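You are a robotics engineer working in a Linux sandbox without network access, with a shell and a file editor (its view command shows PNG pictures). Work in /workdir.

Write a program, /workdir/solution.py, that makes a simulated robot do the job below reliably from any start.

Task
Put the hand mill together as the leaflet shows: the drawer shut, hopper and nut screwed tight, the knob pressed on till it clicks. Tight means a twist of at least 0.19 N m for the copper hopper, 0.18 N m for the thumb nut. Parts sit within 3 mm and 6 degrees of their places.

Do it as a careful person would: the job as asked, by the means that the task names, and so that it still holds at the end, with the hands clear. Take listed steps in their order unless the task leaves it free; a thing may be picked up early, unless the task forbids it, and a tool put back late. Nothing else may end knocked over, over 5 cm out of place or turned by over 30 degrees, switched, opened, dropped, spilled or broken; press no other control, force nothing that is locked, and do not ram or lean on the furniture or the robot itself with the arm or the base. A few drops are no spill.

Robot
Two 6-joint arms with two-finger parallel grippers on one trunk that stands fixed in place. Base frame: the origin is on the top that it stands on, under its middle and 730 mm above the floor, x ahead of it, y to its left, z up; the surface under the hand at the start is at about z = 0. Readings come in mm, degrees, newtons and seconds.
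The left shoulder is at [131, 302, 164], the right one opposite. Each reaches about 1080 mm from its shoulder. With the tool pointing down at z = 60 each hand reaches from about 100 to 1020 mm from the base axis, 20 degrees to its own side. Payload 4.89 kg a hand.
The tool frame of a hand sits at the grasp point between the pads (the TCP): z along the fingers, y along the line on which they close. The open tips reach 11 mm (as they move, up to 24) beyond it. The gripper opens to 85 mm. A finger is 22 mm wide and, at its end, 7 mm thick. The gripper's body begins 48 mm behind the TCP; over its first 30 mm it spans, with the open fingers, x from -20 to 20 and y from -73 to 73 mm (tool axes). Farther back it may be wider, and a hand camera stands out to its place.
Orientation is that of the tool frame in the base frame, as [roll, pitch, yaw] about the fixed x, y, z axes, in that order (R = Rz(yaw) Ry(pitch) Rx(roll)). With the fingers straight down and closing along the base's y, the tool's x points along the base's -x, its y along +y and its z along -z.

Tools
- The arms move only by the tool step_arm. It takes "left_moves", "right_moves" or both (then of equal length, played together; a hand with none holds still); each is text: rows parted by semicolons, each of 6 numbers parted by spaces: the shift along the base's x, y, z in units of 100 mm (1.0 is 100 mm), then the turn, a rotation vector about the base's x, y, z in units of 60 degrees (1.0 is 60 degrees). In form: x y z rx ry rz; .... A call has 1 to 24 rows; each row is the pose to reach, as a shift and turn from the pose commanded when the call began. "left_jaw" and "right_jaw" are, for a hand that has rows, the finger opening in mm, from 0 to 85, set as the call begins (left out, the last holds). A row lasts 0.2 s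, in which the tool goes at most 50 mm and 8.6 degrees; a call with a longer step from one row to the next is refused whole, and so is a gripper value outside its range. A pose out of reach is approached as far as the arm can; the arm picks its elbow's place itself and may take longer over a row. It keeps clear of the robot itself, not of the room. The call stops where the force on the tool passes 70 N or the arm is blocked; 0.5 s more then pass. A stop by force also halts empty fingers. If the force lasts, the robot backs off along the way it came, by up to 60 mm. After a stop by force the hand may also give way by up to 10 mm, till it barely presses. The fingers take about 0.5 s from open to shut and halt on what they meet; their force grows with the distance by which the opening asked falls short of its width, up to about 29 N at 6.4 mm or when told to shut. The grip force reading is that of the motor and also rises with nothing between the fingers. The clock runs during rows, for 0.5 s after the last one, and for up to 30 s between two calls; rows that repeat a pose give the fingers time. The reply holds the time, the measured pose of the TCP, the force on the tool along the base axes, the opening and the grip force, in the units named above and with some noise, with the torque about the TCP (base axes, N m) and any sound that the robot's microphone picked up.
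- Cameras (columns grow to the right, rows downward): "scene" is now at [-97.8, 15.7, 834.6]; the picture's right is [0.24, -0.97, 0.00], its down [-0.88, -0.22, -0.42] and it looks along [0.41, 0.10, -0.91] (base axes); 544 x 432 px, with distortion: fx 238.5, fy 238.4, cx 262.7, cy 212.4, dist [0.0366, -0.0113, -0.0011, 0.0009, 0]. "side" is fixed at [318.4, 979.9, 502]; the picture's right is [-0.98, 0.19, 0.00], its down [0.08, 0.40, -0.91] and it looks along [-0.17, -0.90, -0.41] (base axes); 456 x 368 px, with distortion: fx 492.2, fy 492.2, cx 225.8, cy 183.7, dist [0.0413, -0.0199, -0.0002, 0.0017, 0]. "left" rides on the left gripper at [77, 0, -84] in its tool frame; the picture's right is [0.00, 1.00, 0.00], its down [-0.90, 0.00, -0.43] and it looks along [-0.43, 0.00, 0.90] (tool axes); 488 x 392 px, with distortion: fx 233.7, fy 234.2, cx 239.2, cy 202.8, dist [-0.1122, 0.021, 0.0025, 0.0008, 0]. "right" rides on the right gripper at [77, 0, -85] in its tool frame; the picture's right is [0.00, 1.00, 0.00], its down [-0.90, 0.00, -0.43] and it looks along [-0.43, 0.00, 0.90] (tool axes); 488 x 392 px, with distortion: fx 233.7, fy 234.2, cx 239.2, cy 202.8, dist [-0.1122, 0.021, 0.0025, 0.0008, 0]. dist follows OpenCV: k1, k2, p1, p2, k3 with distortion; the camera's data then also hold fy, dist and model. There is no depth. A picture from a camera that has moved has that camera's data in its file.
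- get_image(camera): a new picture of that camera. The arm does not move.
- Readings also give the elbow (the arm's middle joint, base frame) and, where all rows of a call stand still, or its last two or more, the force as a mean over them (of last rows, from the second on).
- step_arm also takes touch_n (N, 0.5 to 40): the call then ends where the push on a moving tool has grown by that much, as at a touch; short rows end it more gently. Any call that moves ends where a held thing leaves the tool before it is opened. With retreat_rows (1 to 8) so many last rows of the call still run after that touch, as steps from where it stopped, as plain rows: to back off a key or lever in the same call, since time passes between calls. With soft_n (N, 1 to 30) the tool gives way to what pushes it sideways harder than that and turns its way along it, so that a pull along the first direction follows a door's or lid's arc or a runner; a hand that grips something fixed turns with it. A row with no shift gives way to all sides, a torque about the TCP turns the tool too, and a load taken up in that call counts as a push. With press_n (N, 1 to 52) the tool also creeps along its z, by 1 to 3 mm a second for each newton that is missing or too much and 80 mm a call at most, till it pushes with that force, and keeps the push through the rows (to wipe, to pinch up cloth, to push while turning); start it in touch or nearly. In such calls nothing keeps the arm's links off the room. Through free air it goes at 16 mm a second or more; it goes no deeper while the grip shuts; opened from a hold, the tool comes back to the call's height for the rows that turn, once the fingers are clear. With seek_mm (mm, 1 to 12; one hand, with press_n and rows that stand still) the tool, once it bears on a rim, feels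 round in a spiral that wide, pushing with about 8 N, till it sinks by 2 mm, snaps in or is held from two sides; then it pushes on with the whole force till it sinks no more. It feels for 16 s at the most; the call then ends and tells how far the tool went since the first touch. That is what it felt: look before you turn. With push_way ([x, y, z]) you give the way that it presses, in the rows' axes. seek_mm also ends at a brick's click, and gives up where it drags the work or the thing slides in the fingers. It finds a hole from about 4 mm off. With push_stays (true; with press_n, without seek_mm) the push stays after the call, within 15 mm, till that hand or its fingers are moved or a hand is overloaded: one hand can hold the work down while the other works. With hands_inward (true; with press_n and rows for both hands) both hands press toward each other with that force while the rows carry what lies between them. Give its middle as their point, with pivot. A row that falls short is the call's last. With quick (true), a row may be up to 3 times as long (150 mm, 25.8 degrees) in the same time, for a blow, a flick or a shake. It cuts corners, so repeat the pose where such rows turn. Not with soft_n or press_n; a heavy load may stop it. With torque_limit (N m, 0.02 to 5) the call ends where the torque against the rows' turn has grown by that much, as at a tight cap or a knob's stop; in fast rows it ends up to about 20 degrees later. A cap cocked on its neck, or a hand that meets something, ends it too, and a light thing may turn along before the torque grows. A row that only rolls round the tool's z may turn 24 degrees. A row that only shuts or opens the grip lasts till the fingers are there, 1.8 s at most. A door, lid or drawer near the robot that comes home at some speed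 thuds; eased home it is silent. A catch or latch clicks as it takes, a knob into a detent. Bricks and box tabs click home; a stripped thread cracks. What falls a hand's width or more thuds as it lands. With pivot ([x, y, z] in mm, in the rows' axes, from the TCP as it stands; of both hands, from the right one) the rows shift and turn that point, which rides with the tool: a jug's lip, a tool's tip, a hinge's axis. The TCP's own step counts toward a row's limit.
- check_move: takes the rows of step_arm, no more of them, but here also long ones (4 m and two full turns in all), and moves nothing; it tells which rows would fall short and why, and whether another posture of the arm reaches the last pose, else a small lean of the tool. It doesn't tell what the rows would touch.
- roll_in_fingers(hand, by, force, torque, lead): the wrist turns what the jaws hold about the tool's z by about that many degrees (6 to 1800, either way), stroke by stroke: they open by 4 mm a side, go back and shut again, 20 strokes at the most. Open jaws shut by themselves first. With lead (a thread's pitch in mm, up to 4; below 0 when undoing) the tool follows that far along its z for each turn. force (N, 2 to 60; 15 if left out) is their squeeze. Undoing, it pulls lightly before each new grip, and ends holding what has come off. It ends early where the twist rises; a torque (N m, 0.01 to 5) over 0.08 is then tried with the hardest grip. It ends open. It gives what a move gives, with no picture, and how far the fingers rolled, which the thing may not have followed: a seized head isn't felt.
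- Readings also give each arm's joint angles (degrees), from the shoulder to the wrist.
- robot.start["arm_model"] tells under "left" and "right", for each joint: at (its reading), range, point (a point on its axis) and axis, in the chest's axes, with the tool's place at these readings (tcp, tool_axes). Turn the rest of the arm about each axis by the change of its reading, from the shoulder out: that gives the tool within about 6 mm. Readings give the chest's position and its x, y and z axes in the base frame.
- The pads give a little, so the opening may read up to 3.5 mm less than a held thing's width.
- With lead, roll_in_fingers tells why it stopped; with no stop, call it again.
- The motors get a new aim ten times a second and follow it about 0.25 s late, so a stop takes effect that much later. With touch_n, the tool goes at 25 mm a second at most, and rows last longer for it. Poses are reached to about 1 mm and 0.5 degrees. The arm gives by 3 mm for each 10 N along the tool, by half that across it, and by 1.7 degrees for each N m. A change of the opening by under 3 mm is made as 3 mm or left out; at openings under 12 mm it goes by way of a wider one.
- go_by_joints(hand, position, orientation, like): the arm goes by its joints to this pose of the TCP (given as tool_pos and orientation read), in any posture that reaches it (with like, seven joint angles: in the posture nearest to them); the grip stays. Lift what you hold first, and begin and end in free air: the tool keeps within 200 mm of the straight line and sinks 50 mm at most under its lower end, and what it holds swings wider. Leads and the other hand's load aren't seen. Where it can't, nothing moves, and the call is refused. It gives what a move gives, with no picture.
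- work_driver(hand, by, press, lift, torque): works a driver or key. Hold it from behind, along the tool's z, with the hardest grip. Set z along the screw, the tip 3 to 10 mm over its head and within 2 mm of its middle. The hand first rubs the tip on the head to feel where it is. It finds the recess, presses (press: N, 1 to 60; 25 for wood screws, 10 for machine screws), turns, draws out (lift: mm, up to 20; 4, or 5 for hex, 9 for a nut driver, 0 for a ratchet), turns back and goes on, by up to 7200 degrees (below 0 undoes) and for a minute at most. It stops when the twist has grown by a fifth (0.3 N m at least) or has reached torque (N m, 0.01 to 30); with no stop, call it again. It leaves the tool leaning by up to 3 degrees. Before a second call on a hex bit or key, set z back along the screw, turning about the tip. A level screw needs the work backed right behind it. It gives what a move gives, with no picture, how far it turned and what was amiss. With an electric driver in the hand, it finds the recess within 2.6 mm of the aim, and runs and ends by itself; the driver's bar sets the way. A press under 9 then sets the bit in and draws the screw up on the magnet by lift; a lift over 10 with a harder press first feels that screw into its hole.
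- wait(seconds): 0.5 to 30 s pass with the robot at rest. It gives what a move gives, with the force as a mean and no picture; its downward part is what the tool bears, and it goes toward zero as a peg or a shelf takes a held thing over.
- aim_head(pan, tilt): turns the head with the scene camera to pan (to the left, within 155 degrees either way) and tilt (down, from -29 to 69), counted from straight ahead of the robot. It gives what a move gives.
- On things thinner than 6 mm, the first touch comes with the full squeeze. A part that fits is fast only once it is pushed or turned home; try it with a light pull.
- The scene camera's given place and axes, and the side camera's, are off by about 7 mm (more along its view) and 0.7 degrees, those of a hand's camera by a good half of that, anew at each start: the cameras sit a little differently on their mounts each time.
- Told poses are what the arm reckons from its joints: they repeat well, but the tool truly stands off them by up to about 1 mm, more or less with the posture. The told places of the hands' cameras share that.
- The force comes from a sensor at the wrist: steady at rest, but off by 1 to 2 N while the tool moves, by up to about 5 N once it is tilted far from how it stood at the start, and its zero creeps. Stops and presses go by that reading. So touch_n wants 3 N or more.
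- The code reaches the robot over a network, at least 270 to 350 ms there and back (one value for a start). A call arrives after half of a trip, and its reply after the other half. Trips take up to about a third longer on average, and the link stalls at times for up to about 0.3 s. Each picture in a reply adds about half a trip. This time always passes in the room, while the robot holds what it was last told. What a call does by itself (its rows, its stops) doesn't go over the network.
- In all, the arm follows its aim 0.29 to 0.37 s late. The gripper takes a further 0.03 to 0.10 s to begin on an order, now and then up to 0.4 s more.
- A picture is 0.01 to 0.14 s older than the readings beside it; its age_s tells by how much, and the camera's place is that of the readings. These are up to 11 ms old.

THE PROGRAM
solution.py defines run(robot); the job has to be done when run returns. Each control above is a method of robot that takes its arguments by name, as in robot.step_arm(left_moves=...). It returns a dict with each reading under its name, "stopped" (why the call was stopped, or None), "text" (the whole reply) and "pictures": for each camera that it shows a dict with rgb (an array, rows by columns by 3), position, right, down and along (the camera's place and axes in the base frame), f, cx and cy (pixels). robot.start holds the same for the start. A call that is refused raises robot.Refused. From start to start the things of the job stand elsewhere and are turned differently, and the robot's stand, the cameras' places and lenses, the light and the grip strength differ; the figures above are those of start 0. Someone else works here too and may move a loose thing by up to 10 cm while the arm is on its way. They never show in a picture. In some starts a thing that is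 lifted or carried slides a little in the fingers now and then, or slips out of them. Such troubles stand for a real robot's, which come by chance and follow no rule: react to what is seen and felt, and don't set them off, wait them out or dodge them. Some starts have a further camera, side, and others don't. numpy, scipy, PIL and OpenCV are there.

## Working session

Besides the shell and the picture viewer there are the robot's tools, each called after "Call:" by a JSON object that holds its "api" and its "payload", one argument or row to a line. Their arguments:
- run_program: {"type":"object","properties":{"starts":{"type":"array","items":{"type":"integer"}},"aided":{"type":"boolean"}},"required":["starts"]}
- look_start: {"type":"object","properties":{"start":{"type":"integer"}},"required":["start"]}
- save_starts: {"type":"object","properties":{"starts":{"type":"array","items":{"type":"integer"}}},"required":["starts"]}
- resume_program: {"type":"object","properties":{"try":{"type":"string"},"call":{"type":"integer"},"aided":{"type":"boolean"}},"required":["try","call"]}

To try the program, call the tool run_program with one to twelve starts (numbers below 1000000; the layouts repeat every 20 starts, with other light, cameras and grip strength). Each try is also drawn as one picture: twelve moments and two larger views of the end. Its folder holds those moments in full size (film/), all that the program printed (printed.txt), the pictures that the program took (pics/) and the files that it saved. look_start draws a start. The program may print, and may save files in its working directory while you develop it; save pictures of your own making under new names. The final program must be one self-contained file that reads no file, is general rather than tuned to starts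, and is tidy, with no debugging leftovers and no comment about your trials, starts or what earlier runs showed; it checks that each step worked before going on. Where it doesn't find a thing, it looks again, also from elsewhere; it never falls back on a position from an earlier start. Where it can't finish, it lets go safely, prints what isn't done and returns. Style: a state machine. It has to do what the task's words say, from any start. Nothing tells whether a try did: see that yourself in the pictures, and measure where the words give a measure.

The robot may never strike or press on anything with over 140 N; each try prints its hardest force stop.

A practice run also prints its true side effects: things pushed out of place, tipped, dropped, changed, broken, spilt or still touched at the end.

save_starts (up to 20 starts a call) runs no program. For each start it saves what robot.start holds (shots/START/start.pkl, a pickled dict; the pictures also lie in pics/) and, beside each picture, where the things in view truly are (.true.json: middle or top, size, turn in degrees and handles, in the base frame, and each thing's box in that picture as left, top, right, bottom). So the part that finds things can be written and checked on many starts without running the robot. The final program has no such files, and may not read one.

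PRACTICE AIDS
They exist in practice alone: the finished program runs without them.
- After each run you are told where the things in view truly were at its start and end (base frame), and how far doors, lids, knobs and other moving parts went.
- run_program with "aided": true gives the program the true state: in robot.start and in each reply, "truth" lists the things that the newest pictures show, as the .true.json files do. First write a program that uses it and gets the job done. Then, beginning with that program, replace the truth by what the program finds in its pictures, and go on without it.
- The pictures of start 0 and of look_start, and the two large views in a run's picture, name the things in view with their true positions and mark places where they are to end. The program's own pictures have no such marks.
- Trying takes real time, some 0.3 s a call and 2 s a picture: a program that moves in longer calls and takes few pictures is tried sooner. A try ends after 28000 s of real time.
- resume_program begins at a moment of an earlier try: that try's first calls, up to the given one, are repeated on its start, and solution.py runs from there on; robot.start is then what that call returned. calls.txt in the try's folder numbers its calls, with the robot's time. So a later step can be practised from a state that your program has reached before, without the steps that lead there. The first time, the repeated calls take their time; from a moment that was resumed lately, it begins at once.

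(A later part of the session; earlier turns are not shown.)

```bash
cd /workdir; cat src/60_grasps.py
```

```text
# ======================================================================================
# Planning: how a part can be taken where it lies, and set down where it is wanted.
# ======================================================================================

@dataclass(frozen=True, eq=False)
class Grip:
    """The hand's pose in a part's frame; for a round part, but for a turn about its axis."""
    pose: np.ndarray
    width: float
    cost: float


@functools.cache
def grips(part, hold):
    """The grips in which the pads cover enough of a hold, and meet nothing wider.

    The pads reach by `bite` beyond the point that they take. A leaning hand may take it off their middle,
    so that their lower corners stay off the ground.
    """
    line, tip, found = np.linspace(Z * hold.span[0], Z * hold.span[1], 41), fingertip(hold.width), []
    length, yaws = hold.span[1] - hold.span[0], (0,) if part.round else (0, 180)
    centred = [(bite, 0) for bite in (12, 8, 4, 1, -2)]
    cornered = [(bite, side * off) for bite, off in ((7, 4), (3, 4), (6, 7), (3, 7)) for side in (-1, 1)]
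    pads = np.array(list(itertools.product(np.linspace(-7, 7, 5), np.array([-1, 1]) * (hold.width / 2 + 0.8),
                                           np.linspace(tip - PAD_LENGTH, tip, 12))))
    for (rank, height), yaw, lean in itertools.product(enumerate(hold.heights), yaws, range(-180, 180, 10)):
        for bite, off in centred + cornered * (lean % 90 != 0):
            pose = pointing(Z * height, yaw, lean) @ shift(off, 0, bite - tip)
            x, _, z = carry(inverse(pose), line).T
            share = min(((abs(x) < 9.5) & (z < tip) & (z > tip - PAD_LENGTH)).mean() * length / min(length, 18), 1)
            pose = hold.at @ pose
            if (share > 0.5 and part.model.gap(carry(pose, pads)).min() > 0
                    and distance(gripper(int(hold.width) + 12), pose, part.model, np.eye(4), reach=3) > 2):
                cost = 2 * rank + 15 * (1 - share) + 0.1 * (12 - bite) + 0.3 * abs(off)
                found.append(Grip(pose, hold.width, cost + 4 * (hold is not part.holds[0])))
    return found


@dataclass
class Goal:
    """Where a part is to go: its poses where it is let go, at the mouth of its fit, and in free air."""
    path: list
    cost: float = 0.0
    spin: float = None   # its turn in the seat; None for a place on the table

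    def steps(self):
        return sampled(self.path, 30)


@dataclass
class Taking:
    arm: Arm
    load: Load
    opening: float
    clear: np.ndarray    # the hand's poses: in free air before the grip,
    pose: np.ndarray     # at the grip,
    lifted: np.ndarray   # and in free air after it
    goal: Goal = None    # where the part can be brought in this grip
    aside: list = None   # all its goals on the table, if it is not bound for its seat


@dataclass
class Stance:
    """A stroke of an empty hand, and the pose in free air from which it begins."""
    arm: Arm
    stroke: list
    clear: np.ndarray
    choice: object = None


def slant_cost(poses, camera_down):
    """What it costs that hands are not upright, `camera_down` times as much if the camera sinks; may be infinite."""
    rise, sideways, down = np.clip(poses[:, 2, :3] * (1, 1, -1), -1, 1).T
    tilt, roll = np.degrees(np.arccos(down)), np.degrees(np.arcsin(abs(sideways)))
    cost = (tilt / 16 + (tilt / 25) ** 2) * np.where(rise > 0, 1, camera_down) + 0.3 * roll
    return np.where((tilt > 66) | (roll > 28), np.inf, cost)


def first_found(results):
    """The first result that is not None; the later ones are not worked out."""
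    return next(filter(None, results), None)


def without_spin(part, T, like):
    """A round part's pose, turned about its axis to agree with another."""
    return frame(place_of(T), T[:3, 2], like[:3, 0]) if part.round else T


def upward(T):
    """The ways in which a hand may lift its load, best first."""
    return Z, unit(Z - T[:3, 2]), -T[:3, 2]


def sampled(poses, step=12.0):
    """A path through these poses in short steps."""
    return [blend(A, B, share) for A, B in zip(poses, poses[1:])
            for share in np.linspace(0, 1, int(max(apart(A, B)) / step) + 2)[:-1]] + [poses[-1]]


def swept_hand(gap):
    """The space that a hand at this opening sweeps as it rolls."""
    hull = gripper(gap).hull
    levels = np.linspace(hull[:, 2].min(), hull[:, 2].max(), 17)
    radii = [np.hypot(*hull[abs(hull[:, 2] - z) < 8, :2].T).max() for z in levels]
    return Model(Lathe(BLACK, [(0, levels[0])] + list(zip(radii, levels)) + [(0, levels[-1])]))


class Planner:
    RELEASE = 14   # by how much the fingers open to let go
    NEARBY = 40    # a loose part as near as this to a hand's way may be what bars it
    BERTH = 2.5    # the least distance of a hand from things that it has no business with

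    def __init__(self, bench):
        self.bench, self.rig = bench, bench.rig
        self.near = set()   # the loose things that the hand has business with
        self.whim = 0.0     # how much chance adds to costs, so that what failed is next tried otherwise

    def vary(self):
        self.whim = min(self.whim + 1.5, 8)

    def cheapest_first(self, offers):
        """Sorts tuples that begin with a cost."""
        return sorted(offers, key=lambda offer: offer[0] + self.whim * self.rig.chance.random())

    def reachable(self, arm, T, whole=False, load=None):
        posture = arm.linkage.posture(T)
        return posture is not None and self.rig.arm_room(arm, posture, self.rig.other(arm).waiting, whole, load)[0] >= 0

    def fits(self, model, T, margin, berth=-np.inf, among=None):
        """Whether a placed model keeps its distance from the table and from all things."""
        near = {'board', 'stand', *self.bench.seated, *self.near}
        for name in self.rig.things if among is None else among:
            least = margin if name in near else max(margin, berth)
            if distance(model, T, *self.rig.things[name], reach=max(least, 0) + 0.1) < least:
                return False
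        return carry(T, model.hull)[:, 2].min() >= margin

    def hand_fits(self, arm, T, gap, margin=1.2):
        return self.fits(gripper(round(gap)), T, margin, self.BERTH) and self.reachable(arm, T)

    def way_out(self, arm, T, gap, load=None, least=50.0, ways=None):
        """A pose in free air that a straight line from T leads to; None if there is none."""
        back, y, start = -T[:3, 2], T[:3, 1], arm.linkage.posture(T)
        for way in () if start is None else ways or (unit(back + 0.5 * (Z - y * y[2])), back, Z):
            for length in np.arange(10.0, 230.0, 12.0):
                pose = shift(way * length) @ T
                if (not self.hand_fits(arm, pose, gap, min(length / 10, 4))
                        or abs(arm.linkage.posture(pose) - start).max() > 60
                        or load and not self.fits(load.part.model, pose @ load.hold, -2.5)):
                    break
                if length >= least and self.reachable(arm, pose, whole=True, load=load):
                    return pose
        return None

    def stroke_fits(self, arm, stroke, gap):
        postures = [arm.linkage.posture(T) for T in stroke]
        return (all(q is not None for q in postures) and abs(np.diff(postures, axis=0)).max(initial=0) < 40
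                and all(self.hand_fits(arm, T, gap) for T in stroke))

    def stance(self, choices, gap, arms=None):
        """The easiest of these (cost, stroke, choice) for an empty hand at this opening; None if none goes."""
        offers = [(cost + max(strains), Stance(arm, stroke, None, choice))
                  for cost, stroke, choice in choices for arm in arms or self.rig.arms
                  for strains in [[arm.strain(T) for T in (stroke[0], stroke[-1])]] if None not in strains]
        for _, stance in self.cheapest_first(offers):
            arm, stroke = stance.arm, stance.stroke
            if self.stroke_fits(arm, stroke, gap) and self.way_out(arm, stroke[-1], gap) is not None:
                stance.clear = self.way_out(arm, stroke[0], gap, least=65)
                if stance.clear is not None:
                    return stance
        return None

    # ---- Goals ----

    def seat_goals(self, part, favourite=None):
        """A part's ways into its seat. Spins far from a favourite one cost more."""
        if part.name == 'drawer':
            return [Goal(self.bench.entry(part), 0.0, 0.0)]
        best = favourite or 0.0
        costs = {'crank': lambda off: abs(wrapped(off)) / 3, 'knob': lambda off: abs(wrapped(off, 180)) / 15}
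        return [Goal(self.bench.entry(part, best + off), costs.get(part.name, lambda off: 0)(off), best + off)
                for off in range(0, 360, 15)]

    def free_goals(self, part, rests, near, spared=()):
        """Ways to set a part down in these rests, at roomy places on the board, away from the `spared` spaces."""
        grid = [(x, y, BOARD_TOP) for x in range(-80, 81, 20) for y in range(-260, 261, 20)]
        places, drawer = carry(self.bench.pose('board'), grid), PARTS['drawer']
        taken = self.bench.others('board', part.name)
        taken += [(drawer.model, T) for T in self.bench.entry(drawer) if 'drawer' not in self.bench.seated]
        room = np.min([model.gap(carry(inverse(T), places + Z * height)) - part.model.radius - margin
                       for spaces, margin in ((taken, 0), (spared, self.NEARBY))
                       for model, T in spaces for height in (10, 40, 70)], axis=0)
        worth = np.where(room > 12, np.minimum(room, 75) - np.linalg.norm(places - near, axis=1) / 15, -np.inf)
        goals = []
        for rank in range(4):
            if np.isfinite(worth.max()):
                place = places[worth.argmax()]
                worth[np.linalg.norm(places - place, axis=1) < 70] = -np.inf
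                for rest, yaw in itertools.product(rests, range(0, 360, 30)):
                    R = turn(Z * yaw) @ turn(rest)
                    underside = np.r_[carry(R, part.model.middle)[:2], carry(R, part.model.hull)[:, 2].min()]
                    T = shift(place - underside) @ R
                    goals.append(Goal([shift(0, 0, up) @ T for up in (0, 6, 40)], 2 * rank))
        return goals

    def any_goals(self, arm):
        """Ways to get a load out of the hand; if the fingers would meet the board first, they end a little over it."""
        part = arm.load.part
        goals = self.free_goals(part, part.rests[:2], place_of(arm.pose))
        for hover in (0, 4, 10, 18):
            raised = [Goal([shift(0, 0, hover) @ T for T in goal.path], goal.cost) for goal in goals]
            if raised and self.placing(arm, arm.load, raised):
                return raised
        raise Hitch(f'there is no place to put the {part.name} down')

    # ---- Moves ----

    def ranked(self, arm, load, options, camera_down):
        """Of (cost, the part's poses, item), the first dozen items that a quick test doesn't rule out."""
        hands = np.array([poses for _, poses, _ in options]) @ inverse(load.hold)
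        costs = [cost for cost, _, _ in options] + slant_cost(hands[:, 0], camera_down)
        hull = np.vstack([gripper(round(load.width + more)).hull[more % 3::23] for more in (0, 8)])
        points = carry_all(hands.reshape(-1, 4, 4), hull).reshape(len(options), -1, 3)
        free = np.isfinite(costs) & (points[..., 2].min(1) > 1)
        for name, (model, T) in self.rig.things.items():
            if name != load.part.name and free.any():
                free[free] = model.gap_within(carry(inverse(T), points[free]), 1).min(1) >= 1
        offers = [(costs[k] + strain, k) for k in np.flatnonzero(free)
                  if (strain := arm.strain(hands[k, 0])) is not None]
        return itertools.islice((options[k][2] for _, k in self.cheapest_first(offers)
                                 if self.reachable(arm, hands[k, 0]) and self.reachable(arm, hands[k, -1])), 12)

    def taking(self, arm, load, P, berth):
        """How the hand gets round a part that lies at P, and lifts it; None if it can't."""
        part, T = load.part, P @ inverse(load.hold)
        width, without = load.width, {part.name: None}
        for opening in (width + 22, width + self.RELEASE, width + 8):
            if self.fits(gripper(round(opening)), T, 1.2, berth):
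                with self.rig.supposing(**without):
                    closes = self.hand_fits(arm, T, width)
                    lifted = self.way_out(arm, T, width, load, ways=upward(T)) if closes else None
                clear = None if lifted is None else self.way_out(arm, T, opening, least=70)
                if clear is not None:
                    return Taking(arm, load, opening, clear, T, lifted)
        return None

    def giving(self, arm, load, goal):
        """The pose in free air from which the hand can bring its load to a goal and leave; None if none."""
        part, width = load.part, load.width
        stroke = sampled([T @ inverse(load.hold) for T in goal.path])
        with self.rig.supposing(**{part.name: None}):
            loose = [name for name in self.rig.things if name not in ('board', 'stand', *self.bench.seated)]
            if not (self.stroke_fits(arm, stroke, width)
                    and all(self.fits(part.model, shift(0, 0, 3) @ T @ load.hold, 2.5, among=loose) for T in stroke)):
                return None
            clear = self.way_out(arm, stroke[-1], width, load, least=0, ways=upward(stroke[-1]))
        with self.rig.supposing(**{part.name: (part.model, goal.path[0])}):
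            gap = width + self.RELEASE
            opens = clear is not None and self.hand_fits(arm, stroke[0], gap)
            return clear if opens and self.way_out(arm, stroke[0], gap) is not None else None

    def placing(self, arm, load, goals):
        """The cheapest goal to which the hand can bring its load, with the pose to begin from; None if none."""
        self.near = {load.part.name}
        for goal in self.ranked(arm, load, [(goal.cost, goal.steps, goal) for goal in goals], camera_down=2.0):
            clear = self.giving(arm, load, goal)
            if clear is not None:
                return goal, clear
        return None

    def least_slant(self, grip, poses, camera_down):
        """The least cost of a grip's slant among these poses of its part, where the fingertips are off the ground."""
        hands = poses @ grip.pose
        tips = carry_all(hands, np.array([(x, y * (grip.width / 2 + 7), fingertip(grip.width))
                                          for x in (-11, 11) for y in (-1, 1)]))
        model, board = self.rig.things['board']
        free = np.minimum(tips[..., 2], model.gap(carry(inverse(board), tips))).min(1) > 1.2
        return np.where(free, slant_cost(hands, camera_down), np.inf).min()

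    def move(self, part, goals):
        """The cheapest way to take a part such that it can be brought to one of the goals; None if none."""
        P, self.near = self.bench.pose(part.name), {part.name}
        starts = np.array([P @ turn(Z * spin) for spin in range(0, 360 if part.round else 1, 15)])
        ends, aside = np.array([goal.path[0] for goal in goals]), goals[0].spin is None
        axial = [name for name in self.bench.seated if name in Bench.FIRM and not aside and not any(part.seat[:2])]
        offers, cramped = [], None
        for grip in (grip for hold in (part.holds if aside else part.holds[:1]) for grip in grips(part, hold)):
            cost = grip.cost + self.least_slant(grip, starts, 1.0)
            if np.isfinite(cost) and np.isfinite(cost := cost + self.least_slant(grip, ends, 2.0)):
                offers += [(cost + max(P[1, 3] * arm.side + 50, 0) / 40, arm, grip) for arm in self.rig.arms]
        for cost, arm, grip in self.cheapest_first(offers):
            if cramped and cost > cramped[0] + 3:
                break
            if axial and not self.fits(gripper(round(grip.width)), ends[0] @ grip.pose, 1.2, among=axial):
                continue
            load = Load(part, inverse(grip.pose), grip.width)
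            spins = list(self.ranked(arm, load, [(0, [S], S) for S in starts], camera_down=1.0))
            placing = spins and self.placing(arm, load, goals)
            if not placing:
                continue
            for berth in (6.0,) if cramped else (6.0, self.BERTH):
                taking = first_found(self.taking(arm, load, S, berth) for S in spins)
                if taking:
                    taking.goal, taking.aside = placing[0], goals if aside else None
                    if berth > self.BERTH:
                        return taking
                    cramped = cost, taking
        return cramped and cramped[1]

    def shift_aside(self, part, rests, spared=(), useful=lambda pose: True):
        """Take a part to set it down in one of these rests, at a new pose that is `useful`; None if none goes."""
        def new(T):
            moved, turned = apart(without_spin(part, T, now), now, part.model.middle)
            return moved > 30 or turned > 15

        now = self.bench.pose(part.name)
        goals = self.free_goals(part, rests, self.bench.middle(part.name), spared)
        goals = [goal for goal in goals if new(goal.path[0])]
        while goals and (taking := self.move(part, goals)):
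            T = taking.goal.path[0]
            if useful(T):
                taking.goal.cost -= 20
                return taking
            goals = [goal for goal in goals if apart(without_spin(part, goal.path[0], T), T)[1] > 20]
        return None

    def advance(self, part, favourite, foresight):
        """Take a part for its seat, or else to set it down otherwise: with `foresight`, so that it can be seated."""
        def ready(T):
            with self.rig.supposing(**{part.name: (part.model, T)}):
                return self.move(part, self.seat_goals(part, favourite))

        turned = (part.rests[1], -part.rests[1]) if part.round else part.rests[1:2]
        if not foresight:
            self.vary()
            return self.shift_aside(part, part.rests[:1]) or self.shift_aside(part, turned)
        T = self.bench.pose(part.name)
        askew = part.blind and not self.bench.ground.bears_flat(part, T)   # its tilt is then not known well enough
        return (None if askew else ready(T)) or first_found(
            self.shift_aside(part, rests, useful=ready) for rests in (part.rests[:1], turned))

    def clear_away(self, loose, space, margin):
        """Take one of the loose parts that lie within a margin of a space, the nearest first, to set it aside."""
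        gaps = {part: min(distance(*placed, *self.rig.things[part.name], reach=margin) for placed in space)
                for part in loose}
        nearest = sorted((part for part in loose if gaps[part] < margin), key=gaps.get)
        return first_found(self.shift_aside(part, part.rests[:1], space) for part in nearest)

    def next_move(self, part, favourite=None):
        """The next move that brings a part nearer to its seat, be it to clear its way; None if there is none."""
        loose = [other for other in PARTS.values()
                 if other is not part and other.name in self.rig.things and other.name not in self.bench.seated]
        path = [(part.model, T) for T in sampled(self.bench.entry(part), 25)]

        def moves():
            yield self.clear_away(loose, path, 4)
            for foresight in (True, False):
                yield self.advance(part, favourite, foresight)
                with self.rig.supposing(**{other.name: None for other in loose}):
                    wish = self.advance(part, favourite, foresight)
                if wish:
                    hands = [(gripper(85), T) for T in (wish.pose, wish.clear, wish.lifted)]
                    yield self.clear_away(loose, path + hands, self.NEARBY)

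        return first_found(moves())

    # ---- Work with empty hands; strokes are planned on the mill as it stands ----

    def upright_over(self, place, gap, yaws=range(0, 360, 15), arms=None):
        """A stance with the fingers straight down and their tips at a place."""
        return self.stance([(0, [pointing(place + Z * fingertip(gap), yaw)], yaw) for yaw in yaws], gap, arms)

    def fork(self, direction, radius, lean, side):
        """The hand's pose with its fingers on both sides of the crank's arm, leaning outward."""
        out = heading(direction)
        pose = frame(out * radius + Z * 151, -out * np.sin(np.radians(lean)) - Z * np.cos(np.radians(lean)), out * side)
        return self.bench.pose('stand') @ pose @ shift(0, 0, 7 - fingertip(14))

    def holding(self, direction):
        """Stances to hold the crank still with one hand while the other rolls the nut; None if there are none."""
        nut, rig = PARTS['nut'], self.rig
        place, gap = place_of(self.bench.entry(nut)[0]) + 2.5 * Z, nut.width + 10
        sweep = {'sweep': (swept_hand(gap), pointing(place + Z * (fingertip(gap) - 3)))}
        for lean, holder in itertools.product((60, 68, 54), rig.nearer_first(place + 200 * self.outward(direction))):
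            pose, roller = self.fork(direction, 58, lean, -1), rig.other(holder)
            with rig.supposing(crank=None):
                hold = self.stance([(0, [pose], lean)], 34, [holder])
            if hold and distance(gripper(18), pose, *sweep['sweep']) > 9:
                with holder.stationed(pose), rig.supposing(holder=(gripper(18), pose), nut=None):
                    roll = self.upright_over(place, gap, arms=[roller])
                if roll:
                    return hold, roll
        return None

    def outward(self, direction):
        return self.bench.pose('stand')[:3, :3] @ heading(direction)

    def direction_to_hold(self):
        """A direction of the crank, in the stand's frame, in which it can be held even if it is a little off."""
        yaw = bearing(self.bench.pose('stand')[:3, 0])
        for slack, wanted in itertools.product((8, 0), (60, -60, 75, -75, 45, -45, 90, -90, 30, -30, 110, -110, 0)):
            if all(self.holding(wanted - yaw + off) for off in {-slack, slack}):
                return wanted - yaw
        return None
```

```bash
cd /workdir; cat src/70_hands.py
```

```text
# ======================================================================================
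# Handling: taking, setting in, pushing, screwing and pressing.
# ======================================================================================

class Hands:
    ARRIVED = 3.0   # a part that stops short by less is in
    HOPS = [0 * Z] + [0.8 * heading(a) for a in range(0, 360, 90)] + [1.5 * heading(a) for a in range(45, 405, 60)]

    def __init__(self, bench, planner):
        self.bench, self.rig, self.planner = bench, bench.rig, planner

    # ---- Small moves ----

    def go(self, arm, T, jaw=None):
        self.rig.employ(arm)
        self.rig.travel(arm, T, jaw)

    def enter(self, arm, T):
        """Go straight to a pose among things, stopping at any touch."""
        stop = arm.line(T, pace=6, touch_n=6) or arm.settle(T)
        if stop:
            raise Hitch(f'the {arm.name} hand met something: {stop}')

    def feel(self, arm, T, way, beyond=2.0, force=4):
        """Go slowly along a way to a pose and a little beyond; returns how far short of it the hand stopped."""
        arm.line(shift(way * beyond) @ T, pace=1.5, touch_n=force)
        return float((place_of(T) - place_of(arm.pose)) @ way)

    def withdraw(self, arm):
        """Bring a hand from among things into free air, and straight up if no better way is known."""
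        if self.rig.arm_room(arm, arm.posture)[0] < -2:
            clear = self.planner.way_out(arm, arm.pose, arm.gap, arm.load)
            if clear is None:
                arm.line(shift(0, 0, 70) @ arm.pose @ shift(0, 0, -30 * (not arm.load)), pace=6, touch_n=15)
            else:
                arm.line(clear, pace=12)

    def let_go(self, arm, seated=False):
        load, arm.load = arm.load, None
        self.bench.note(load.part, arm.pose @ load.hold, seated=seated)
        self.planner.near = {load.part.name}
        arm.stay(2, jaw=load.width + Planner.RELEASE)
        self.withdraw(arm)

    # ---- Taking and setting down ----

    def take(self, taking):
        """Grip and lift a part; returns False, with the hand still clear, if the plan proves not to hold."""
        arm, load, bench = taking.arm, taking.load, self.bench
        part, T = load.part, taking.pose
        self.go(arm, taking.clear, taking.opening)
        before = bench.pose(part.name)
        if part.name not in bench.seated and not bench.refit(part, arm.look()):
            return False
        change = without_spin(part, bench.pose(part.name), before) @ inverse(before)
        moved, turned = apart(change @ T, T)
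        T, lifted = change @ T, change @ taking.lifted
        if moved > 4 or turned > 8 or not arm.manages(sampled([T, lifted], 25)):
            return False
        self.enter(arm, T)
        arm.stay(2, jaw=0)
        if not -4 < arm.gap - load.width < 2.5:
            arm.stay(2, jaw=taking.opening)
            raise Hitch(f'the fingers did not close on the {part.name}')
        seated, arm.load = part.name in bench.seated, load
        bench.forget(part)
        stop = arm.line(lifted, pace=10, **({'touch_n': 9} if seated else {}))
        if stop:
            arm.line(T, pace=4, touch_n=4)
            self.let_go(arm, seated)
            raise Hitch(f'the {part.name} could not be lifted: {stop}')
        return True

    def bring(self, arm, goals):
        """Carry the load over the cheapest of the goals that `goals()` gives, true to a last look; returns it."""
        bench, load = self.bench, arm.load
        for _ in range(4):
            placing = self.planner.placing(arm, load, goals())
            if placing is None:
                break
            goal, clear = placing
            self.go(arm, clear)
            before = goal.path[-1] @ inverse(load.hold)
            self.enter(arm, before)
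            view = arm.look()
            bench.refit_load(arm, view)
            if goal.spin is not None:
                if not bench.refit_mill(arm, [view]):
                    continue
                goal.path = bench.entry(load.part, goal.spin)
            moved, turned = apart(goal.path[-1] @ inverse(load.hold), before)
            if moved < 4 and turned < 5:
                return goal
            self.withdraw(arm)
        raise Hitch(f'there is no way to set the {load.part.name} down')

    def set_aside(self, arm, goals):
        """Lower the load at one of the goals till it touches, and let go of it there."""
        down, above, _ = (T @ inverse(arm.load.hold) for T in self.bring(arm, lambda: goals).path)
        if not arm.line(above, pace=4, touch_n=4):
            self.feel(arm, down, -Z, beyond=20)
        self.let_go(arm)

    def set_in(self, arm, favourite=None):
        """Bring the load into its seat, feeling for the fit, and let go of it there."""
        part = arm.load.part
        goal = self.bring(arm, lambda: self.planner.seat_goals(part, favourite))
        seat, mouth, above = (T @ inverse(arm.load.hold) for T in goal.path)
        way = unit(place_of(seat) - place_of(mouth))
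        arm.settle(above)
        try:
            self.enter(arm, mouth)
            for hop in self.HOPS:
                aim = shift(hop) @ seat
                short = (place_of(aim) - place_of(arm.pose)) @ way
                arm.settle(shift(-way * short) @ aim)
                if self.sink(arm, aim, way):
                    return self.let_go(arm, seated=True)
                arm.line(shift(-way * 4) @ arm.pose, pace=4)
            raise Hitch(f'the {part.name} does not go in')
        except Hitch:
            if arm.load:
                arm.line(mouth, pace=4) or arm.line(above, pace=8)
            raise

    def sink(self, arm, aim, way):
        """Feel the load down to its seat, coaxing it wherever it catches; returns whether it got there."""
        name, caught = arm.load.part.name, np.inf
        while (short := self.feel(arm, aim, way, beyond=0 if name == 'drawer' else 8)) > self.ARRIVED:
            if short > caught - 2 or name == 'knob':
                return False
            caught = short
            if name == 'crank' and short < 13:
                return self.twist(arm, aim)
            arm.stay(3, press_n=10, seek_mm=3, push_way=list(way))
            across = place_of(arm.pose) - place_of(aim)
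            aim = shift(across - way * (across @ way)) @ aim
        if short < -6 and name != 'drawer':
            raise Hitch(f'no seat is felt under the {name}')
        return True

    def twist(self, arm, aim):
        """Turn the crank on the spindle's square under a light push till it drops, then turn it back."""
        axis, top = place_of(aim @ arm.load.hold), arm.pose[2, 3]

        def turned(angles):
            return [turn_about(axis, Z * a) @ shift(0, 0, arm.pose[2, 3] - aim[2, 3]) @ aim for a in angles]

        for sense in sorted((1, -1), key=lambda sense: arm.strain(turned([45 * sense])[0]) or 99):
            with self.rig.supposing(crank=None):
                free = [self.planner.stroke_fits(arm, turned(np.arange(0, end, 10) * sense), 22) for end in (55, 105)]
            angle = 0
            while free[0] and abs(angle) < (100 if free[1] else 50) and top - arm.pose[2, 3] < 2.5:
                arm.follow(turned(angle + sense * np.arange(2.5, 11, 2.5)), press_n=5, push_way=[0, 0, -1])
                angle += 10 * sense
            dropped = top - arm.pose[2, 3] >= 2.5
            if dropped:
                dropped = self.feel(arm, turn_about(axis, Z * angle) @ aim, -Z) < self.ARRIVED
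            arm.line(shift(0, 0, 0.5 if dropped else 2) @ arm.pose)
            arm.follow(turned(np.linspace(angle, 0, abs(angle) // 5 + 2)))
            if dropped or free[1]:
                return dropped
        return False

    # ---- Work on the mill with empty hands ----

    def begin(self, plan, gap, *parts):
        """Go to the stance that `plan()` gives and look at the mill and some parts; returns it, planned anew."""
        stance = plan(None)
        for _ in range(3):
            if stance is None:
                break
            arm, first = stance.arm, stance.stroke[0]
            self.go(arm, stance.clear, max(gap, 60))
            view = arm.look()
            if self.bench.refit_mill(arm, [view]):
                for part in parts:
                    seen_all_round = len(self.bench.proof[part]) > 1
                    if not self.bench.sight_in_mill(part, [view]) and not seen_all_round:
                        raise Hitch(f'the {part.name} is not to be seen in the mill')
            stance = plan(stance) or plan(None)
            if stance and stance.arm is arm and max(apart(stance.stroke[0], first)) < 6:
                arm.stay(2, jaw=gap)
                return stance
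        raise Hitch('no hand gets to the mill for this step')

    def push_drawer(self, force):
        """Push the drawer home by its knob with closed fingers."""
        bench, drawer = self.bench, PARTS['drawer']

        def plan(earlier):
            stand, out = bench.pose('stand'), bench.off_seat(drawer)[0]
            contact = place_of(bench.seat(drawer)) + stand[:3, :3] @ (0, drawer.model.low[1] - 11, 15)
            way = stand[:3, 1]
            strokes = [(lean / 8, [pointing(contact - way * back, bearing(way) + yaw, lean * side)
                                   @ shift(0, 0, -fingertip(0)) for back in (out + 10, out / 2, 2)], (yaw, lean))
                       for yaw, side in ((0, 1), (180, -1)) for lean in (0, 15, 30)]
            with self.rig.supposing(drawer=None):
                return self.planner.stance(*same_as(earlier, strokes, 0))

        stance = self.begin(plan, 0, drawer)
        arm, way = stance.arm, bench.pose('stand')[:3, 1]
        self.enter(arm, stance.stroke[0])
        arm.line(shift(-way * 4) @ stance.stroke[-1], pace=4, touch_n=force)
        self.feel(arm, stance.stroke[-1], way, beyond=8, force=force)
        arm.line(shift(-way * 8) @ arm.pose, pace=8)
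        bench.note(drawer, bench.seat(drawer), seated=True)
        self.withdraw(arm)

    def roll(self, arm, lead, torque):
        """Screw down what is between the fingers; returns how far it went and whether the twist rose to the torque."""
        sunk = 0.0
        for _ in range(3):
            reply = self.rig.call('roll_in_fingers', hand=arm.name, by=1000 if lead < 2 else 600, lead=lead,
                                  torque=torque)
            sunk += reply['fingers rolled'] * lead / 360
            if 'rose to the torque' in reply['text']:
                return sunk, True
        return sunk, False

    def over(self, part, bite, arms=None):
        """A plan for fingers on both sides of a part in the mill, with their tips this far under its top."""
        def plan(earlier):
            place = place_of(self.bench.seat(part)) + Z * (self.bench.off_seat(part)[0] + part.model.high[2] - bite)
            yaws = [earlier.choice] if earlier else range(0, 360, 15)
            with self.rig.supposing(**{part.name: None}):
                return self.planner.upright_over(place, part.width + 10, yaws, [earlier.arm] if earlier else arms)
        return plan

    def screw(self, part, bite, lead, torque, arms=None):
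        """Screw a part tight; returns whether the twist rose. One that jams high up is backed off again."""
        bench = self.bench
        stance = self.begin(self.over(part, bite, arms), part.width + Planner.RELEASE, part)
        arm, high = stance.arm, bench.off_seat(part)[0]
        self.enter(arm, stance.stroke[0])
        sunk, tight = self.roll(arm, lead, torque)
        if tight and high - sunk > 3.5:
            back = min(360 * sunk / lead + 180, 1800)
            self.rig.call('roll_in_fingers', hand=arm.name, by=-back, lead=-lead, force=40)
            tight, sunk = False, 0
        bench.note(part, shift(0, 0, max(high - sunk, 0)) @ bench.seat(part), seated=True)
        arm.stay(2, jaw=part.width + Planner.RELEASE)
        self.withdraw(arm)
        return tight

    def tighten_nut(self, torque):
        """One hand forks the crank, so that the spindle can't turn, while the other screws the nut."""
        bench, planner, crank = self.bench, self.planner, PARTS['crank']

        def plan(earlier):
            stances = planner.holding(bench.crank_turn())
            return stances and stances[0]

        hold = self.begin(plan, 34, crank)
        holder = hold.arm
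        self.enter(holder, hold.stroke[0])
        holder.stay(2, jaw=18)
        try:
            with holder.stationed(holder.pose):
                self.rig.things['holder'] = gripper(18), holder.pose
                return self.screw(PARTS['nut'], 14, 1, torque, [self.rig.other(holder)])
        finally:
            del self.rig.things['holder']
            self.withdraw(self.rig.other(holder))
            self.rig.travel(self.rig.other(holder), self.rig.other(holder).home)
            holder.stay(2, jaw=34)
            holder.line(hold.clear, pace=12)

    def turn_crank(self, direction):
        """Fork the crank from above and lead it round toward a direction, by a quarter turn at most."""
        bench, planner, crank = self.bench, self.planner, PARTS['crank']

        def plan(earlier):
            now = bench.crank_turn()
            by = np.clip(wrapped(direction - now), -95, 95)
            angles = now + np.linspace(0, by + np.sign(by), int(abs(by) / 4) + 2)
            strokes = [(lean / 5, [planner.fork(angle, 48, lean, side) for angle in angles], (lean, side))
                       for lean in (0, 15) for side in (1, -1)]
            with self.rig.supposing(crank=None):
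                return planner.stance(*same_as(earlier, strokes, 32))

        stance = self.begin(plan, 32, crank)
        arm, stand = stance.arm, bench.pose('stand')
        self.enter(arm, stance.stroke[0])
        arm.stay(2, jaw=16)
        stop = arm.follow(stance.stroke[1:], touch_n=12) or arm.settle(stance.stroke[-1])
        turned = wrapped(bearing(place_of(inverse(stand) @ arm.pose)) - bench.crank_turn())
        for name in ('crank', 'knob'):
            if name in bench.seated:
                bench.note(PARTS[name], turn_about(place_of(stand), Z * turned) @ bench.pose(name), seated=True)
        arm.stay(2, jaw=32)
        self.withdraw(arm)
        if stop:
            raise Hitch(f'the crank does not turn: {stop}')

    def press_knob(self):
        """Press on the knob with closed fingers, harder and harder; returns whether it clicked."""
        bench, knob = self.bench, PARTS['knob']

        def plan(earlier):
            top = carry(bench.pose('knob'), Z * (knob.model.high[2] + 4))
            yaws = [earlier.choice] if earlier else range(0, 360, 15)
            return self.planner.upright_over(top, 0, yaws, earlier and [earlier.arm])

        stance = self.begin(plan, 0, knob)
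        arm, top = stance.arm, stance.stroke[0]
        self.enter(arm, top)
        sounds = len(self.rig.heard)
        if self.feel(arm, shift(0, 0, -4) @ top, -Z, beyond=6) > -5:
            for force in (12, 20, 28, 36, 44, 52):
                if not self.clicked(sounds):
                    arm.stay(8, press_n=force)
        arm.line(shift(0, 0, 15) @ arm.pose, pace=3)
        self.withdraw(arm)
        return self.clicked(sounds)

    def clicked(self, since):
        return any('snap' in sound or 'click' in sound for sound in self.rig.heard[since:])


def same_as(earlier, strokes, gap):
    """The arguments of a search for a stance that keeps to an earlier one's arm and choice, if there is one."""
    if earlier is None:
        return strokes, gap, None
    return [stroke for stroke in strokes if stroke[2] == earlier.choice], gap, [earlier.arm]
```

```bash
cd /workdir; cat src/80_job.py
```

```text
# ======================================================================================
# The job, as a state machine. Each state does one step, checks it and names the next state.
# ======================================================================================

class State(enum.Enum):
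    SURVEY = 'find everything'
    CHOOSE = 'choose the next step'
    FIND = 'find the {}'
    TAKE = 'take the {}'
    SET = 'set the {} down'
    CHECK = 'put the {} in'
    SHUT = 'shut the {}'
    SCREW = 'screw the {} tight'
    TIGHTEN = 'screw the {} tight on the held crank'
    AIM = 'turn the {} to its place'
    PRESS = 'press the {} on till it clicks'
    INSPECT = 'look the mill over'
    RECOVER = 'get clear after a hitch'
    LEAVE = 'take the hands away'
    END = 'end'


class Job:
    TORQUES = {'hopper': 0.26, 'nut': 0.25}   # N m, well over what counts as tight
    AFTER = {'drawer': [(State.SHUT, 'drawer')], 'hopper': [(State.SCREW, 'hopper')],
             'nut': [(State.TIGHTEN, 'nut'), (State.AIM, 'crank')], 'knob': [(State.PRESS, 'knob')]}
    SLACK = {'drawer': 12, 'crank': 6.5}      # how far from where it was let go a part may be seen, if not 3 mm
    PATIENCE = 20                             # tries for one step

    def __init__(self, robot):
        self.rig = Rig(robot)
        self.bench = Bench(self.rig)
        self.planner = Planner(self.bench)
        self.hands = Hands(self.bench, self.planner)
        self.steps = [(State.SURVEY, None)] + [step for name in PARTS for step in self.steps_of(name)]
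        self.steps.append((State.INSPECT, None))
        self.tries = self.hitches = 0   # in the present step
        self.taking = None
        self.sounds = 0   # how many sounds had been heard when the present part was set down

    def steps_of(self, name):
        return [(State.CHECK, name)] + self.AFTER.get(name, [])

    @property
    def part(self):
        return PARTS.get(self.steps[0][1])

    def run(self, state=State.CHOOSE):
        while state is not State.END:
            try:
                state = getattr(self, state.name.lower())()
            except (Hitch, LookupError, ValueError, cv2.error) as hitch:
                print(f'Hitch: {hitch}' if isinstance(hitch, Hitch) else f'Hitch in the reckoning: {hitch!r}')
                self.hitches += 1
                self.planner.vary()
                state = {State.RECOVER: State.CHOOSE, State.LEAVE: State.END}.get(state, State.RECOVER)
        for state, name in self.steps:
            print('Not done: ' + state.value.format(name))

    def done(self):
        state, name = self.steps.pop(0)
        print('Done: ' + state.value.format(name))
        if name in Bench.FIRM and self.steps[0][1] != name:   # what comes on top is planned on the seat itself
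            self.bench.note(PARTS[name], self.bench.seat(PARTS[name]), seated=True)
        self.tries = self.hitches = self.planner.whim = self.rig.leeway = 0
        return State.CHOOSE

    # ---- States ----

    def choose(self):
        self.tries += 1
        if not self.steps or self.tries > self.PATIENCE:
            return State.LEAVE
        if any(arm.load for arm in self.rig.arms):
            return State.RECOVER
        if self.part is None or self.part.name in self.bench.seated:
            return self.steps[0][0]
        return State.TAKE if all(name in self.rig.things for name in PARTS) else State.FIND

    def survey(self):
        self.bench.survey()
        return self.done()

    def find(self):
        """Parts that were last near the mill are looked for in it first."""
        bench, lost = self.bench, [part for part in PARTS.values() if part.name not in self.rig.things]
        for part in lost:
            due = part is self.part or (State.CHECK, part.name) not in self.steps
            if due and norm(self.rig.last_seen[part] - place_of(bench.seat(part))) < 130 and self.see_in_mill(part):
                return State.CHOOSE
        bench.find(lost)
        return State.CHOOSE

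    def take(self):
        bench = self.bench
        self.taking = self.planner.next_move(self.part, self.favourite_spin())
        if self.taking is None:
            self.rig.leeway = min(self.rig.leeway + 4, 16)
            if self.part.name not in bench.seated:
                bench.study(self.part)
            raise Hitch(f'no hand can take the {self.part.name}')
        arm, part = self.taking.arm, self.taking.load.part
        T = bench.pose(part.name)
        plain = T[2, 2] > 0.99 and not part.blind and bench.ground.bears_flat(part, T)
        if not plain and part.name not in bench.seated and (part, arm) not in bench.studied:
            bench.study(part, arm)
            return State.CHOOSE
        if self.hands.take(self.taking):
            return State.SET
        self.planner.vary()
        return State.CHOOSE

    def set(self):
        self.sounds = len(self.rig.heard)
        if self.taking.aside:
            self.hands.set_aside(self.taking.arm, self.taking.aside)
            return State.CHOOSE
        self.hands.set_in(self.taking.arm, self.favourite_spin())
        return State.CHECK

    def check(self):
        part = self.part
        if self.sits_within(part, norm(part.entry[0]) + self.SLACK.get(part.name, 3)):
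            return self.done() if self.steps[0][0] is State.CHECK else State.CHOOSE
        if part.name not in self.bench.seated:
            raise Hitch(f'the {part.name} is not in the mill')
        print(f'The {part.name} sits {self.bench.off_seat(part)[0]:.0f} mm off its seat and is set in anew.')
        self.tries += 1
        return State.TAKE if self.tries < self.PATIENCE else State.LEAVE

    def shut(self):
        self.hands.push_drawer(force=min(4 + 4 * self.tries, 30))
        return self.done() if self.sits_home(self.part) else State.CHOOSE

    def screw(self):
        return self.after_screwing(self.hands.screw(self.part, 16, 2, self.TORQUES['hopper']))

    def tighten(self):
        if not self.planner.holding(self.bench.crank_turn()):
            direction = self.planner.direction_to_hold()
            if direction is None:
                raise Hitch('no hand can hold the crank')
            self.hands.turn_crank(direction)
            return State.CHOOSE
        return self.after_screwing(self.hands.tighten_nut(self.TORQUES['nut']))

    def aim(self):
        if not self.see_in_mill(self.part):
            raise Hitch('the crank is not in the mill')
        if abs(self.bench.crank_turn()) < 1.5:
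            return self.done()
        self.hands.turn_crank(0)
        return State.CHOOSE

    def press(self):
        clicked = self.hands.clicked(self.sounds) or self.hands.press_knob()
        return self.done() if self.sits_home(self.part) and clicked else State.CHOOSE

    def inspect(self):
        """Look at the mill from all sides; steps whose result has not held are done again."""
        bench, again = self.bench, []
        arm = self.rig.nearer_first(bench.middle('stand'))[0]
        front = bearing(bench.pose('stand')[:3, 1])
        sides = [(front + yaw, -25) for yaw in (0, 90, 200)]
        views = bench.look_around(bench.middle('stand') + 50 * Z, 260, sides=sides)
        bench.refit_mill(arm, views)
        for name in ('drawer', 'hopper', 'lid', 'crank', 'nut', 'knob', 'brush'):
            if not bench.sight_in_mill(PARTS[name], views) or bench.off_seat(PARTS[name])[0] > 3:
                print(f'The {name} does not sit as it should.')
                again += self.steps_of(name) if name in ('drawer', 'knob', 'brush') else []
        if abs(bench.crank_turn()) > 3.5:
            again.append((State.AIM, 'crank'))
        self.steps[1:1] = again
        return self.done()

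    def recover(self):
        """Put down what is held, bring both hands into free air, and doubt where the things at hand are."""
        bench, taking, self.taking = self.bench, self.taking, None
        for arm in self.rig.arms:
            self.hands.withdraw(arm)
            if arm.load:
                self.hands.set_aside(arm, self.planner.any_goals(arm))
        for part in PARTS.values():
            if part.name not in bench.seated and (self.hitches % 4 == 0 or taking and part is taking.load.part):
                bench.doubt(part)
        for part in [PARTS['crank']] * (self.part is PARTS['knob']) + [self.part]:
            if part and part.name in bench.seated:
                self.see_in_mill(part)
        return State.CHOOSE

    def leave(self):
        for arm in self.rig.arms:
            if arm.load:
                self.hands.feel(arm, shift(0, 0, -arm.pose[2, 3]) @ arm.pose, -Z)
                self.hands.let_go(arm)
            self.hands.withdraw(arm)
        for arm in self.rig.arms:
            self.rig.travel(arm, arm.home)
        return State.END

    # ---- Helpers ----

    def after_screwing(self, tight):
        """A part whose thread has not caught is set on anew."""
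        part = self.part
        if self.sits_home(part) and tight:
            return self.done()
        loose = part.name in self.bench.seated and self.bench.off_seat(part)[0] > norm(part.entry[0]) - 1.5
        return State.TAKE if loose else State.CHOOSE

    def favourite_spin(self):
        """The crank is set on such that it can be held while the nut is screwed."""
        return self.planner.direction_to_hold() if self.part.name == 'crank' else None

    def see_in_mill(self, part, as_expected=lambda: True):
        """Note how a part sits in the mill, or forget it if it is not there; returns whether it is.

        A look from where the hand is will do if it shows what is expected; else there are looks from round about.
        """
        bench = self.bench
        place = carry(bench.pose(part.name) if part.name in bench.seated else bench.seat(part), part.model.middle)
        arm = min(self.rig.arms, key=lambda arm: norm(place_of(arm.pose) - place))
        if norm(place_of(arm.pose) - place) < 220:
            views = [arm.look()]
            if bench.refit_mill(arm, views) and bench.sight_in_mill(part, views) and as_expected():
                return True
        for _ in range(2):
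            views = bench.look_around(place, 210, [arm, self.rig.other(arm)], bench.LOW_SIDES)
            if views and bench.refit_mill(arm, views) and bench.sight_in_mill(part, views):
                return True
        bench.forget(part)
        return False

    def sits_within(self, part, limit):
        """Whether a part is seen to sit straight in the mill, at most this far from its seat."""
        def sits():
            off, tilt = self.bench.off_seat(part)
            return off < limit and tilt < (12 if part.name in ('crank', 'knob') else 6)

        return self.see_in_mill(part, sits) and sits()

    def sits_home(self, part):
        return self.sits_within(part, 2.2)


def run(robot):
    Job(robot).run()
```

```bash
cd /workdir; cat src/40_vision.py
```

```text
# ======================================================================================
# Vision: models are laid over pictures and moved until their edges meet the pictures'.
# ======================================================================================

class View:
    """A picture from a hand's camera.

    `mount` is a correction of the camera's place on the hand that all its pictures share; `screens`
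    are the (model, pose) pairs that stood in its sight when it was taken.
    """

    def __init__(self, picture, hand, mount, screens):
        self.raw = np.array(picture['rgb'], np.uint8)
        self.height, self.width = self.raw.shape[:2]
        self.focal = np.array([picture['f'], picture.get('fy', picture['f'])])
        self.centre = np.array([picture['cx'], picture['cy']])
        self.lens = np.array(picture.get('dist', np.zeros(5)), float)
        self.hand, self.mount, self.screens = hand, mount, screens

    @functools.lru_cache(20)
    def blurred(self, width):
        return cv2.GaussianBlur(np.float32(self.raw), (0, 0), np.hypot(0.5, 0.4 * width))

    @property
    def rgb(self):
        return self.blurred(0)

    @property
    def pose(self):
        return self.hand @ CAMERA @ self.mount

    @property
    def eye(self):
        return place_of(self.pose)

    def pixels(self, local):
        """Pixels of points given in the camera's own frame."""
        k1, k2, p1, p2, k3 = self.lens
        depth = np.maximum(local[..., 2], 1e-3)
        x, y = np.clip(local[..., 0] / depth, -2, 2), np.clip(local[..., 1] / depth, -2, 2)
        r2 = x * x + y * y
        scale = 1 + r2 * (k1 + r2 * (k2 + r2 * k3))
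        scale = np.where(r2 > 3.5, 10, scale)
        bent = np.stack([x * scale + 2 * p1 * x * y + p2 * (r2 + 2 * x * x),
                         y * scale + 2 * p2 * x * y + p1 * (r2 + 2 * y * y)], -1)
        return bent * self.focal + self.centre

    def project(self, points):
        return self.pixels(carry(inverse(self.pose), points))

    def rays(self, pixels):
        K = np.array([[self.focal[0], 0, self.centre[0]], [0, self.focal[1], self.centre[1]], [0, 0, 1]])
        flat = cv2.undistortPointsIter(np.float64(pixels).reshape(-1, 1, 2), K, self.lens, None, None, (3, 20, 1e-6))
        return unit(np.insert(flat.reshape(-1, 2), 2, 1, axis=1)) @ self.pose[:3, :3].T

    def shows(self, pixels, border=2):
        return ((pixels >= border) & (pixels < (self.width - 1 - border, self.height - 1 - border))).all(-1)

    def unblocked(self, points, blockers):
        """Which points the robot and the (model, pose) pairs in `blockers` leave in sight."""
        sight = points - self.eye
        return depths_to(self.screens + list(blockers), self.eye, unit(sight)) > np.linalg.norm(sight, axis=1) - 1


def depths_to(things, eye, rays):
    """How far each ray goes before it meets one of the (model, pose) pairs."""
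    depths = np.full(len(rays), np.inf)
    for model, T in things:
        middle = carry(T, model.middle) - eye
        near = np.flatnonzero(middle @ middle - (rays @ middle) ** 2 < model.radius ** 2)
        if len(near):
            depths[near] = np.minimum(depths[near], model.cast(carry(inverse(T), eye), rays[near] @ T[:3, :3])[0])
    return depths


def sample(image, pixels):
    pixels = np.float32(pixels)
    return cv2.remap(image, pixels[..., 0], pixels[..., 1], cv2.INTER_LINEAR, borderMode=cv2.BORDER_REPLICATE)


def warmth_of(rgb):
    return (rgb[..., 0] - rgb[..., 2]) / (rgb[..., 0] + rgb[..., 2] + 16)


def likeness(rgb, stuff):
    """From 0 to 1: how well colours suit a material."""
    warmth, yellowness = warmth_of(rgb), (rgb[..., 1] - rgb[..., 2]) / (rgb[..., 0] + rgb[..., 2] + 16)
    return np.exp(-0.5 * (((warmth - stuff[..., 0]) / 0.17) ** 2 + ((yellowness - warmth * stuff[..., 2]) / 0.05) ** 2))


def steepness(change):
    """The size of a change of colour, with more weight on hue than on light."""
    return np.sqrt(change.mean(-1) ** 2 + (change[..., 0] - change[..., 2]) ** 2
                   + 4 * (change[..., 1] - change[..., ::2].mean(-1)) ** 2)


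class Trace:
    """The visible edges of a model at a pose in one view."""

    def __init__(self, view, model, T, blockers=(), fineness=30):
        self.view = view
        pixel = norm(carry(T, model.middle) - view.eye) / view.focal[0]
        spacing = float(np.sqrt(2) ** np.round(2 * np.log2(max(2.2 * pixel, model.radius / fineness))))
        found = model.contour(carry(inverse(T), view.eye), spacing)
        points = carry(T, found[0])
        keep = view.shows(view.project(points)) & view.unblocked(points, blockers)
        self.points, self.tangents, self.across, self.weight, self.inside, self.outside = (a[keep] for a in found)

    def image(self, T):
        """Per edge point: its pixel, and the directions along the edge and out of it."""
        view, L = self.view, inverse(self.view.pose) @ T
        pixels = view.pixels(carry(L, self.points))
        along = unit(view.pixels(carry(L, self.points + 0.1 * self.tangents)) - pixels)
        outward = view.pixels(carry(L, self.points + 0.1 * self.across)) - pixels
        normals = along[:, ::-1] * (1, -1)
        return pixels, along, normals * np.where((outward * normals).sum(1) < 0, -1, 1)[:, None]

    def matches(self, T, reach):
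        """Per edge point: pixel, outward normal, offset of the picture's edge along it, and its merit."""
        view = self.view
        pixels, along, normals = self.image(T)
        steps = np.arange(-reach - 1.5, reach + 1.6, 0.5)
        lines = pixels[:, None] + steps[:, None] * normals[:, None]
        rgb = sum(sample(view.rgb, lines + side * along[:, None]) for side in (-1, 0, 1)) / 3

        slope = steepness(rgb[:, :-2] - rgb[:, 2:])
        left, middle, right = slope[:, 1:-3], slope[:, 2:-2], slope[:, 3:-1]
        inner, outer, steps = rgb[:, :-6], rgb[:, 6:], steps[3:-3]
        strength = middle / ((inner + outer).mean(2) / 2 + 25)
        merit = strength / (strength + EDGE_HALF) * ((middle >= left) & (middle > right))
        merit *= self.agreement(inner, outer) * (view.shows(lines[:, :-6], 1) & view.shows(lines[:, 6:], 1))

        rows = np.arange(len(pixels))
        best = (merit * np.exp(-0.5 * (steps / reach) ** 2)).argmax(1)
        a, b, c = left[rows, best], middle[rows, best], right[rows, best]
        offset = steps[best] + 0.5 * np.clip(0.5 * (c - a) / np.maximum(2 * b - a - c, 1e-9), -0.5, 0.5)
        return pixels, normals, offset, merit[rows, best]

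    def agreement(self, inner, outer):
        """How well the colours on the two sides of an edge suit the materials expected there."""
        warmer, lighter = (self.inside - self.outside).T[:2, :, None]
        plain = abs(warmer) > 0.05 + 0.4 * np.maximum(self.inside, self.outside)[:, :1]
        by_warmth = (warmth_of(inner) - warmth_of(outer)) * np.sign(warmer) / (0.03 + 0.15 * abs(warmer))
        by_light = np.where((inner - outer).sum(2) * lighter > 0, 1, 0.3)
        return np.where(plain, np.clip(by_warmth, 0.1, 1), np.where(abs(lighter) > 0.27, by_light, 1))


EDGE_HALF = 0.05  # the edge strength that counts as half an edge


def small_move(x):
    return shift(x[:3]) @ turn(x[3:])


def fit(model, T, views, reaches=(6, 4, 3, 2, 2), stiffness=None, blockers=(), mount=None, marks=None):
    """Move a model until its edges lie on the pictures' edges; returns the pose.

    `stiffness` (6 x 6) holds the pose near T: shifts of the model's middle, then turns, in base
    axes. If the views' `mount` is given, it is refined too, in place; `marks` is then a model of
    something on the hand that shows in all of them.
    """
    start, size = T, 6 if mount is None else 12
    prior = np.eye(size) * 0.02
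    prior[:6, :6] = np.eye(6) * 1e-3 if stiffness is None else stiffness
    for reach in reaches:
        traces = [t for t in (Trace(v, model, T, blockers) for v in views) if len(t.points) > 5]
        fixed = [Trace(v, marks, v.hand) for v in views] if marks else []
        for _ in range(2 if traces else 0):
            middle = carry(T, model.middle)
            rows = [edge_rows(t, T, reach, middle) for t in traces] + [edge_rows(t, t.view.hand, reach) for t in fixed]
            J, wanted, trust = map(np.concatenate, zip(*rows))
            J, x = J[:, :size], np.zeros(size)
            off = np.r_[middle - carry(start, model.middle), turn_vector(T @ inverse(start)), x[6:]]
            for scale in (reach, reach / 2, reach / 4):
                w = trust / (1 + ((wanted - J @ x) / scale) ** 2) ** 2
                x = np.linalg.solve(J.T @ (J * w[:, None]) + prior, J.T @ (w * wanted) - prior @ off)
            T = shift(middle) @ small_move(x[:6]) @ shift(-middle) @ T
            if mount is not None:
                mount[:] = mount @ small_move(x[6:])
    return T


def edge_rows(trace, T, reach, middle=None):
    """Per edge point: how it moves along its normal with each unknown, how far it should, and the trust in that.

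    The unknowns are the model's move about its middle, if it has one, and the camera's move.
    """
    view, camera = trace.view, trace.view.pose
    pixels, normals, offset, merit = trace.matches(T, reach)
    points = carry(T, trace.points)
    local = carry(inverse(camera), points)
    slope = np.column_stack([((view.pixels(local + 0.01 * e) - pixels) * normals).sum(1) * 100 for e in (X, Y, Z)])
    pull = slope @ camera[:3, :3].T
    own = np.zeros((len(points), 6))
    if middle is not None:
        own = np.hstack([pull, np.radians(np.cross(points - middle, pull))])
    return np.hstack([own, -slope, -np.radians(np.cross(local, slope))]), offset, merit ** 2 * trace.weight


def edge_score(model, T, views, blockers=(), credit=None):
    """From 0 to 1: how much of the model's visible edges the pictures show where they should be.

    `credit` gives, for a view, how much an edge counts at each pixel.
    """
    got = total = 0.0
    for view in views:
        trace = Trace(view, model, T, blockers)
        if len(trace.points) > 5:
            pixels, normals, offset, merit = trace.matches(T, 2)
            found, soft = (pixels + normals * offset[:, None])[:, None], view.blurred(2)
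            across, along = (steepness(sample(soft, found + step) - sample(soft, found - step))[:, 0]
                             for step in (0.7 * normals[:, None], 0.7 * normals[:, None, ::-1] * (1, -1)))
            merit = merit ** 2 / (merit ** 2 + (0.4 * (1 - merit)) ** 2)
            merit *= (across / np.hypot(across, along + 1e-6)) ** 6
            if credit:
                merit *= sample(credit(view), found)[:, 0]
            got += trace.weight @ (merit * np.exp(-0.5 * (offset / 1.2) ** 2))
            total += trace.weight.sum()
    return got / (total + 5)


def colour_score(model, T, views, blockers=()):
    """From 0 to 1: how much of the model's visible surface shows the colour of its material, or glare on metal."""
    found = []
    for view in views:
        eye = carry(inverse(T), view.eye)
        across = frame(model.middle, model.middle - eye, X)
        grid = np.linspace(-model.radius, model.radius, 24)
        rays = unit(carry(across, [(x, y, 0) for x in grid for y in grid]) - eye)
        depths, solids = model.cast(eye, rays)
        met = solids >= 0
        points = carry(T, eye + rays[met] * depths[met, None])
        pixels = view.project(points)
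        seen = view.shows(pixels) & view.unblocked(points, blockers)
        if seen.any():
            rgb = sample(view.rgb, pixels[None, seen])[0]
            glare = np.interp(rgb[:, 0], (215, 240), (0, 0.6)) * (model.main_stuff in METALS)
            found.append(np.maximum(likeness(rgb, model.stuffs[solids[met][seen]]), glare))
    return float(np.concatenate(found).mean()) if found else 0.0


def hole_score(model, T, views):
    """From 0 to 1: how well the pictures agree that the model's underside has a dark hole and its top has none."""
    votes = [0.5]
    spots = np.array([0 * Z] + [8 * heading(a) for a in range(0, 360, 30)])
    for view, (level, facing) in itertools.product(views, ((0, -1), (model.high[2], 1))):
        points = carry(T, spots + Z * level)
        if angle_between(T[:3, 2] * facing, view.eye - points[0]) < 50 and view.unblocked(points[:1], ())[0]:
            light = sample(view.rgb, view.project(points)[None])[0, :, 0]
            dark = np.clip((0.85 - light[0] / (np.percentile(light[1:], 25) + 1)) / 0.25, 0, 1)
            votes += [dark if facing < 0 else 1 - dark] * 3
    return float(np.mean(votes))
```

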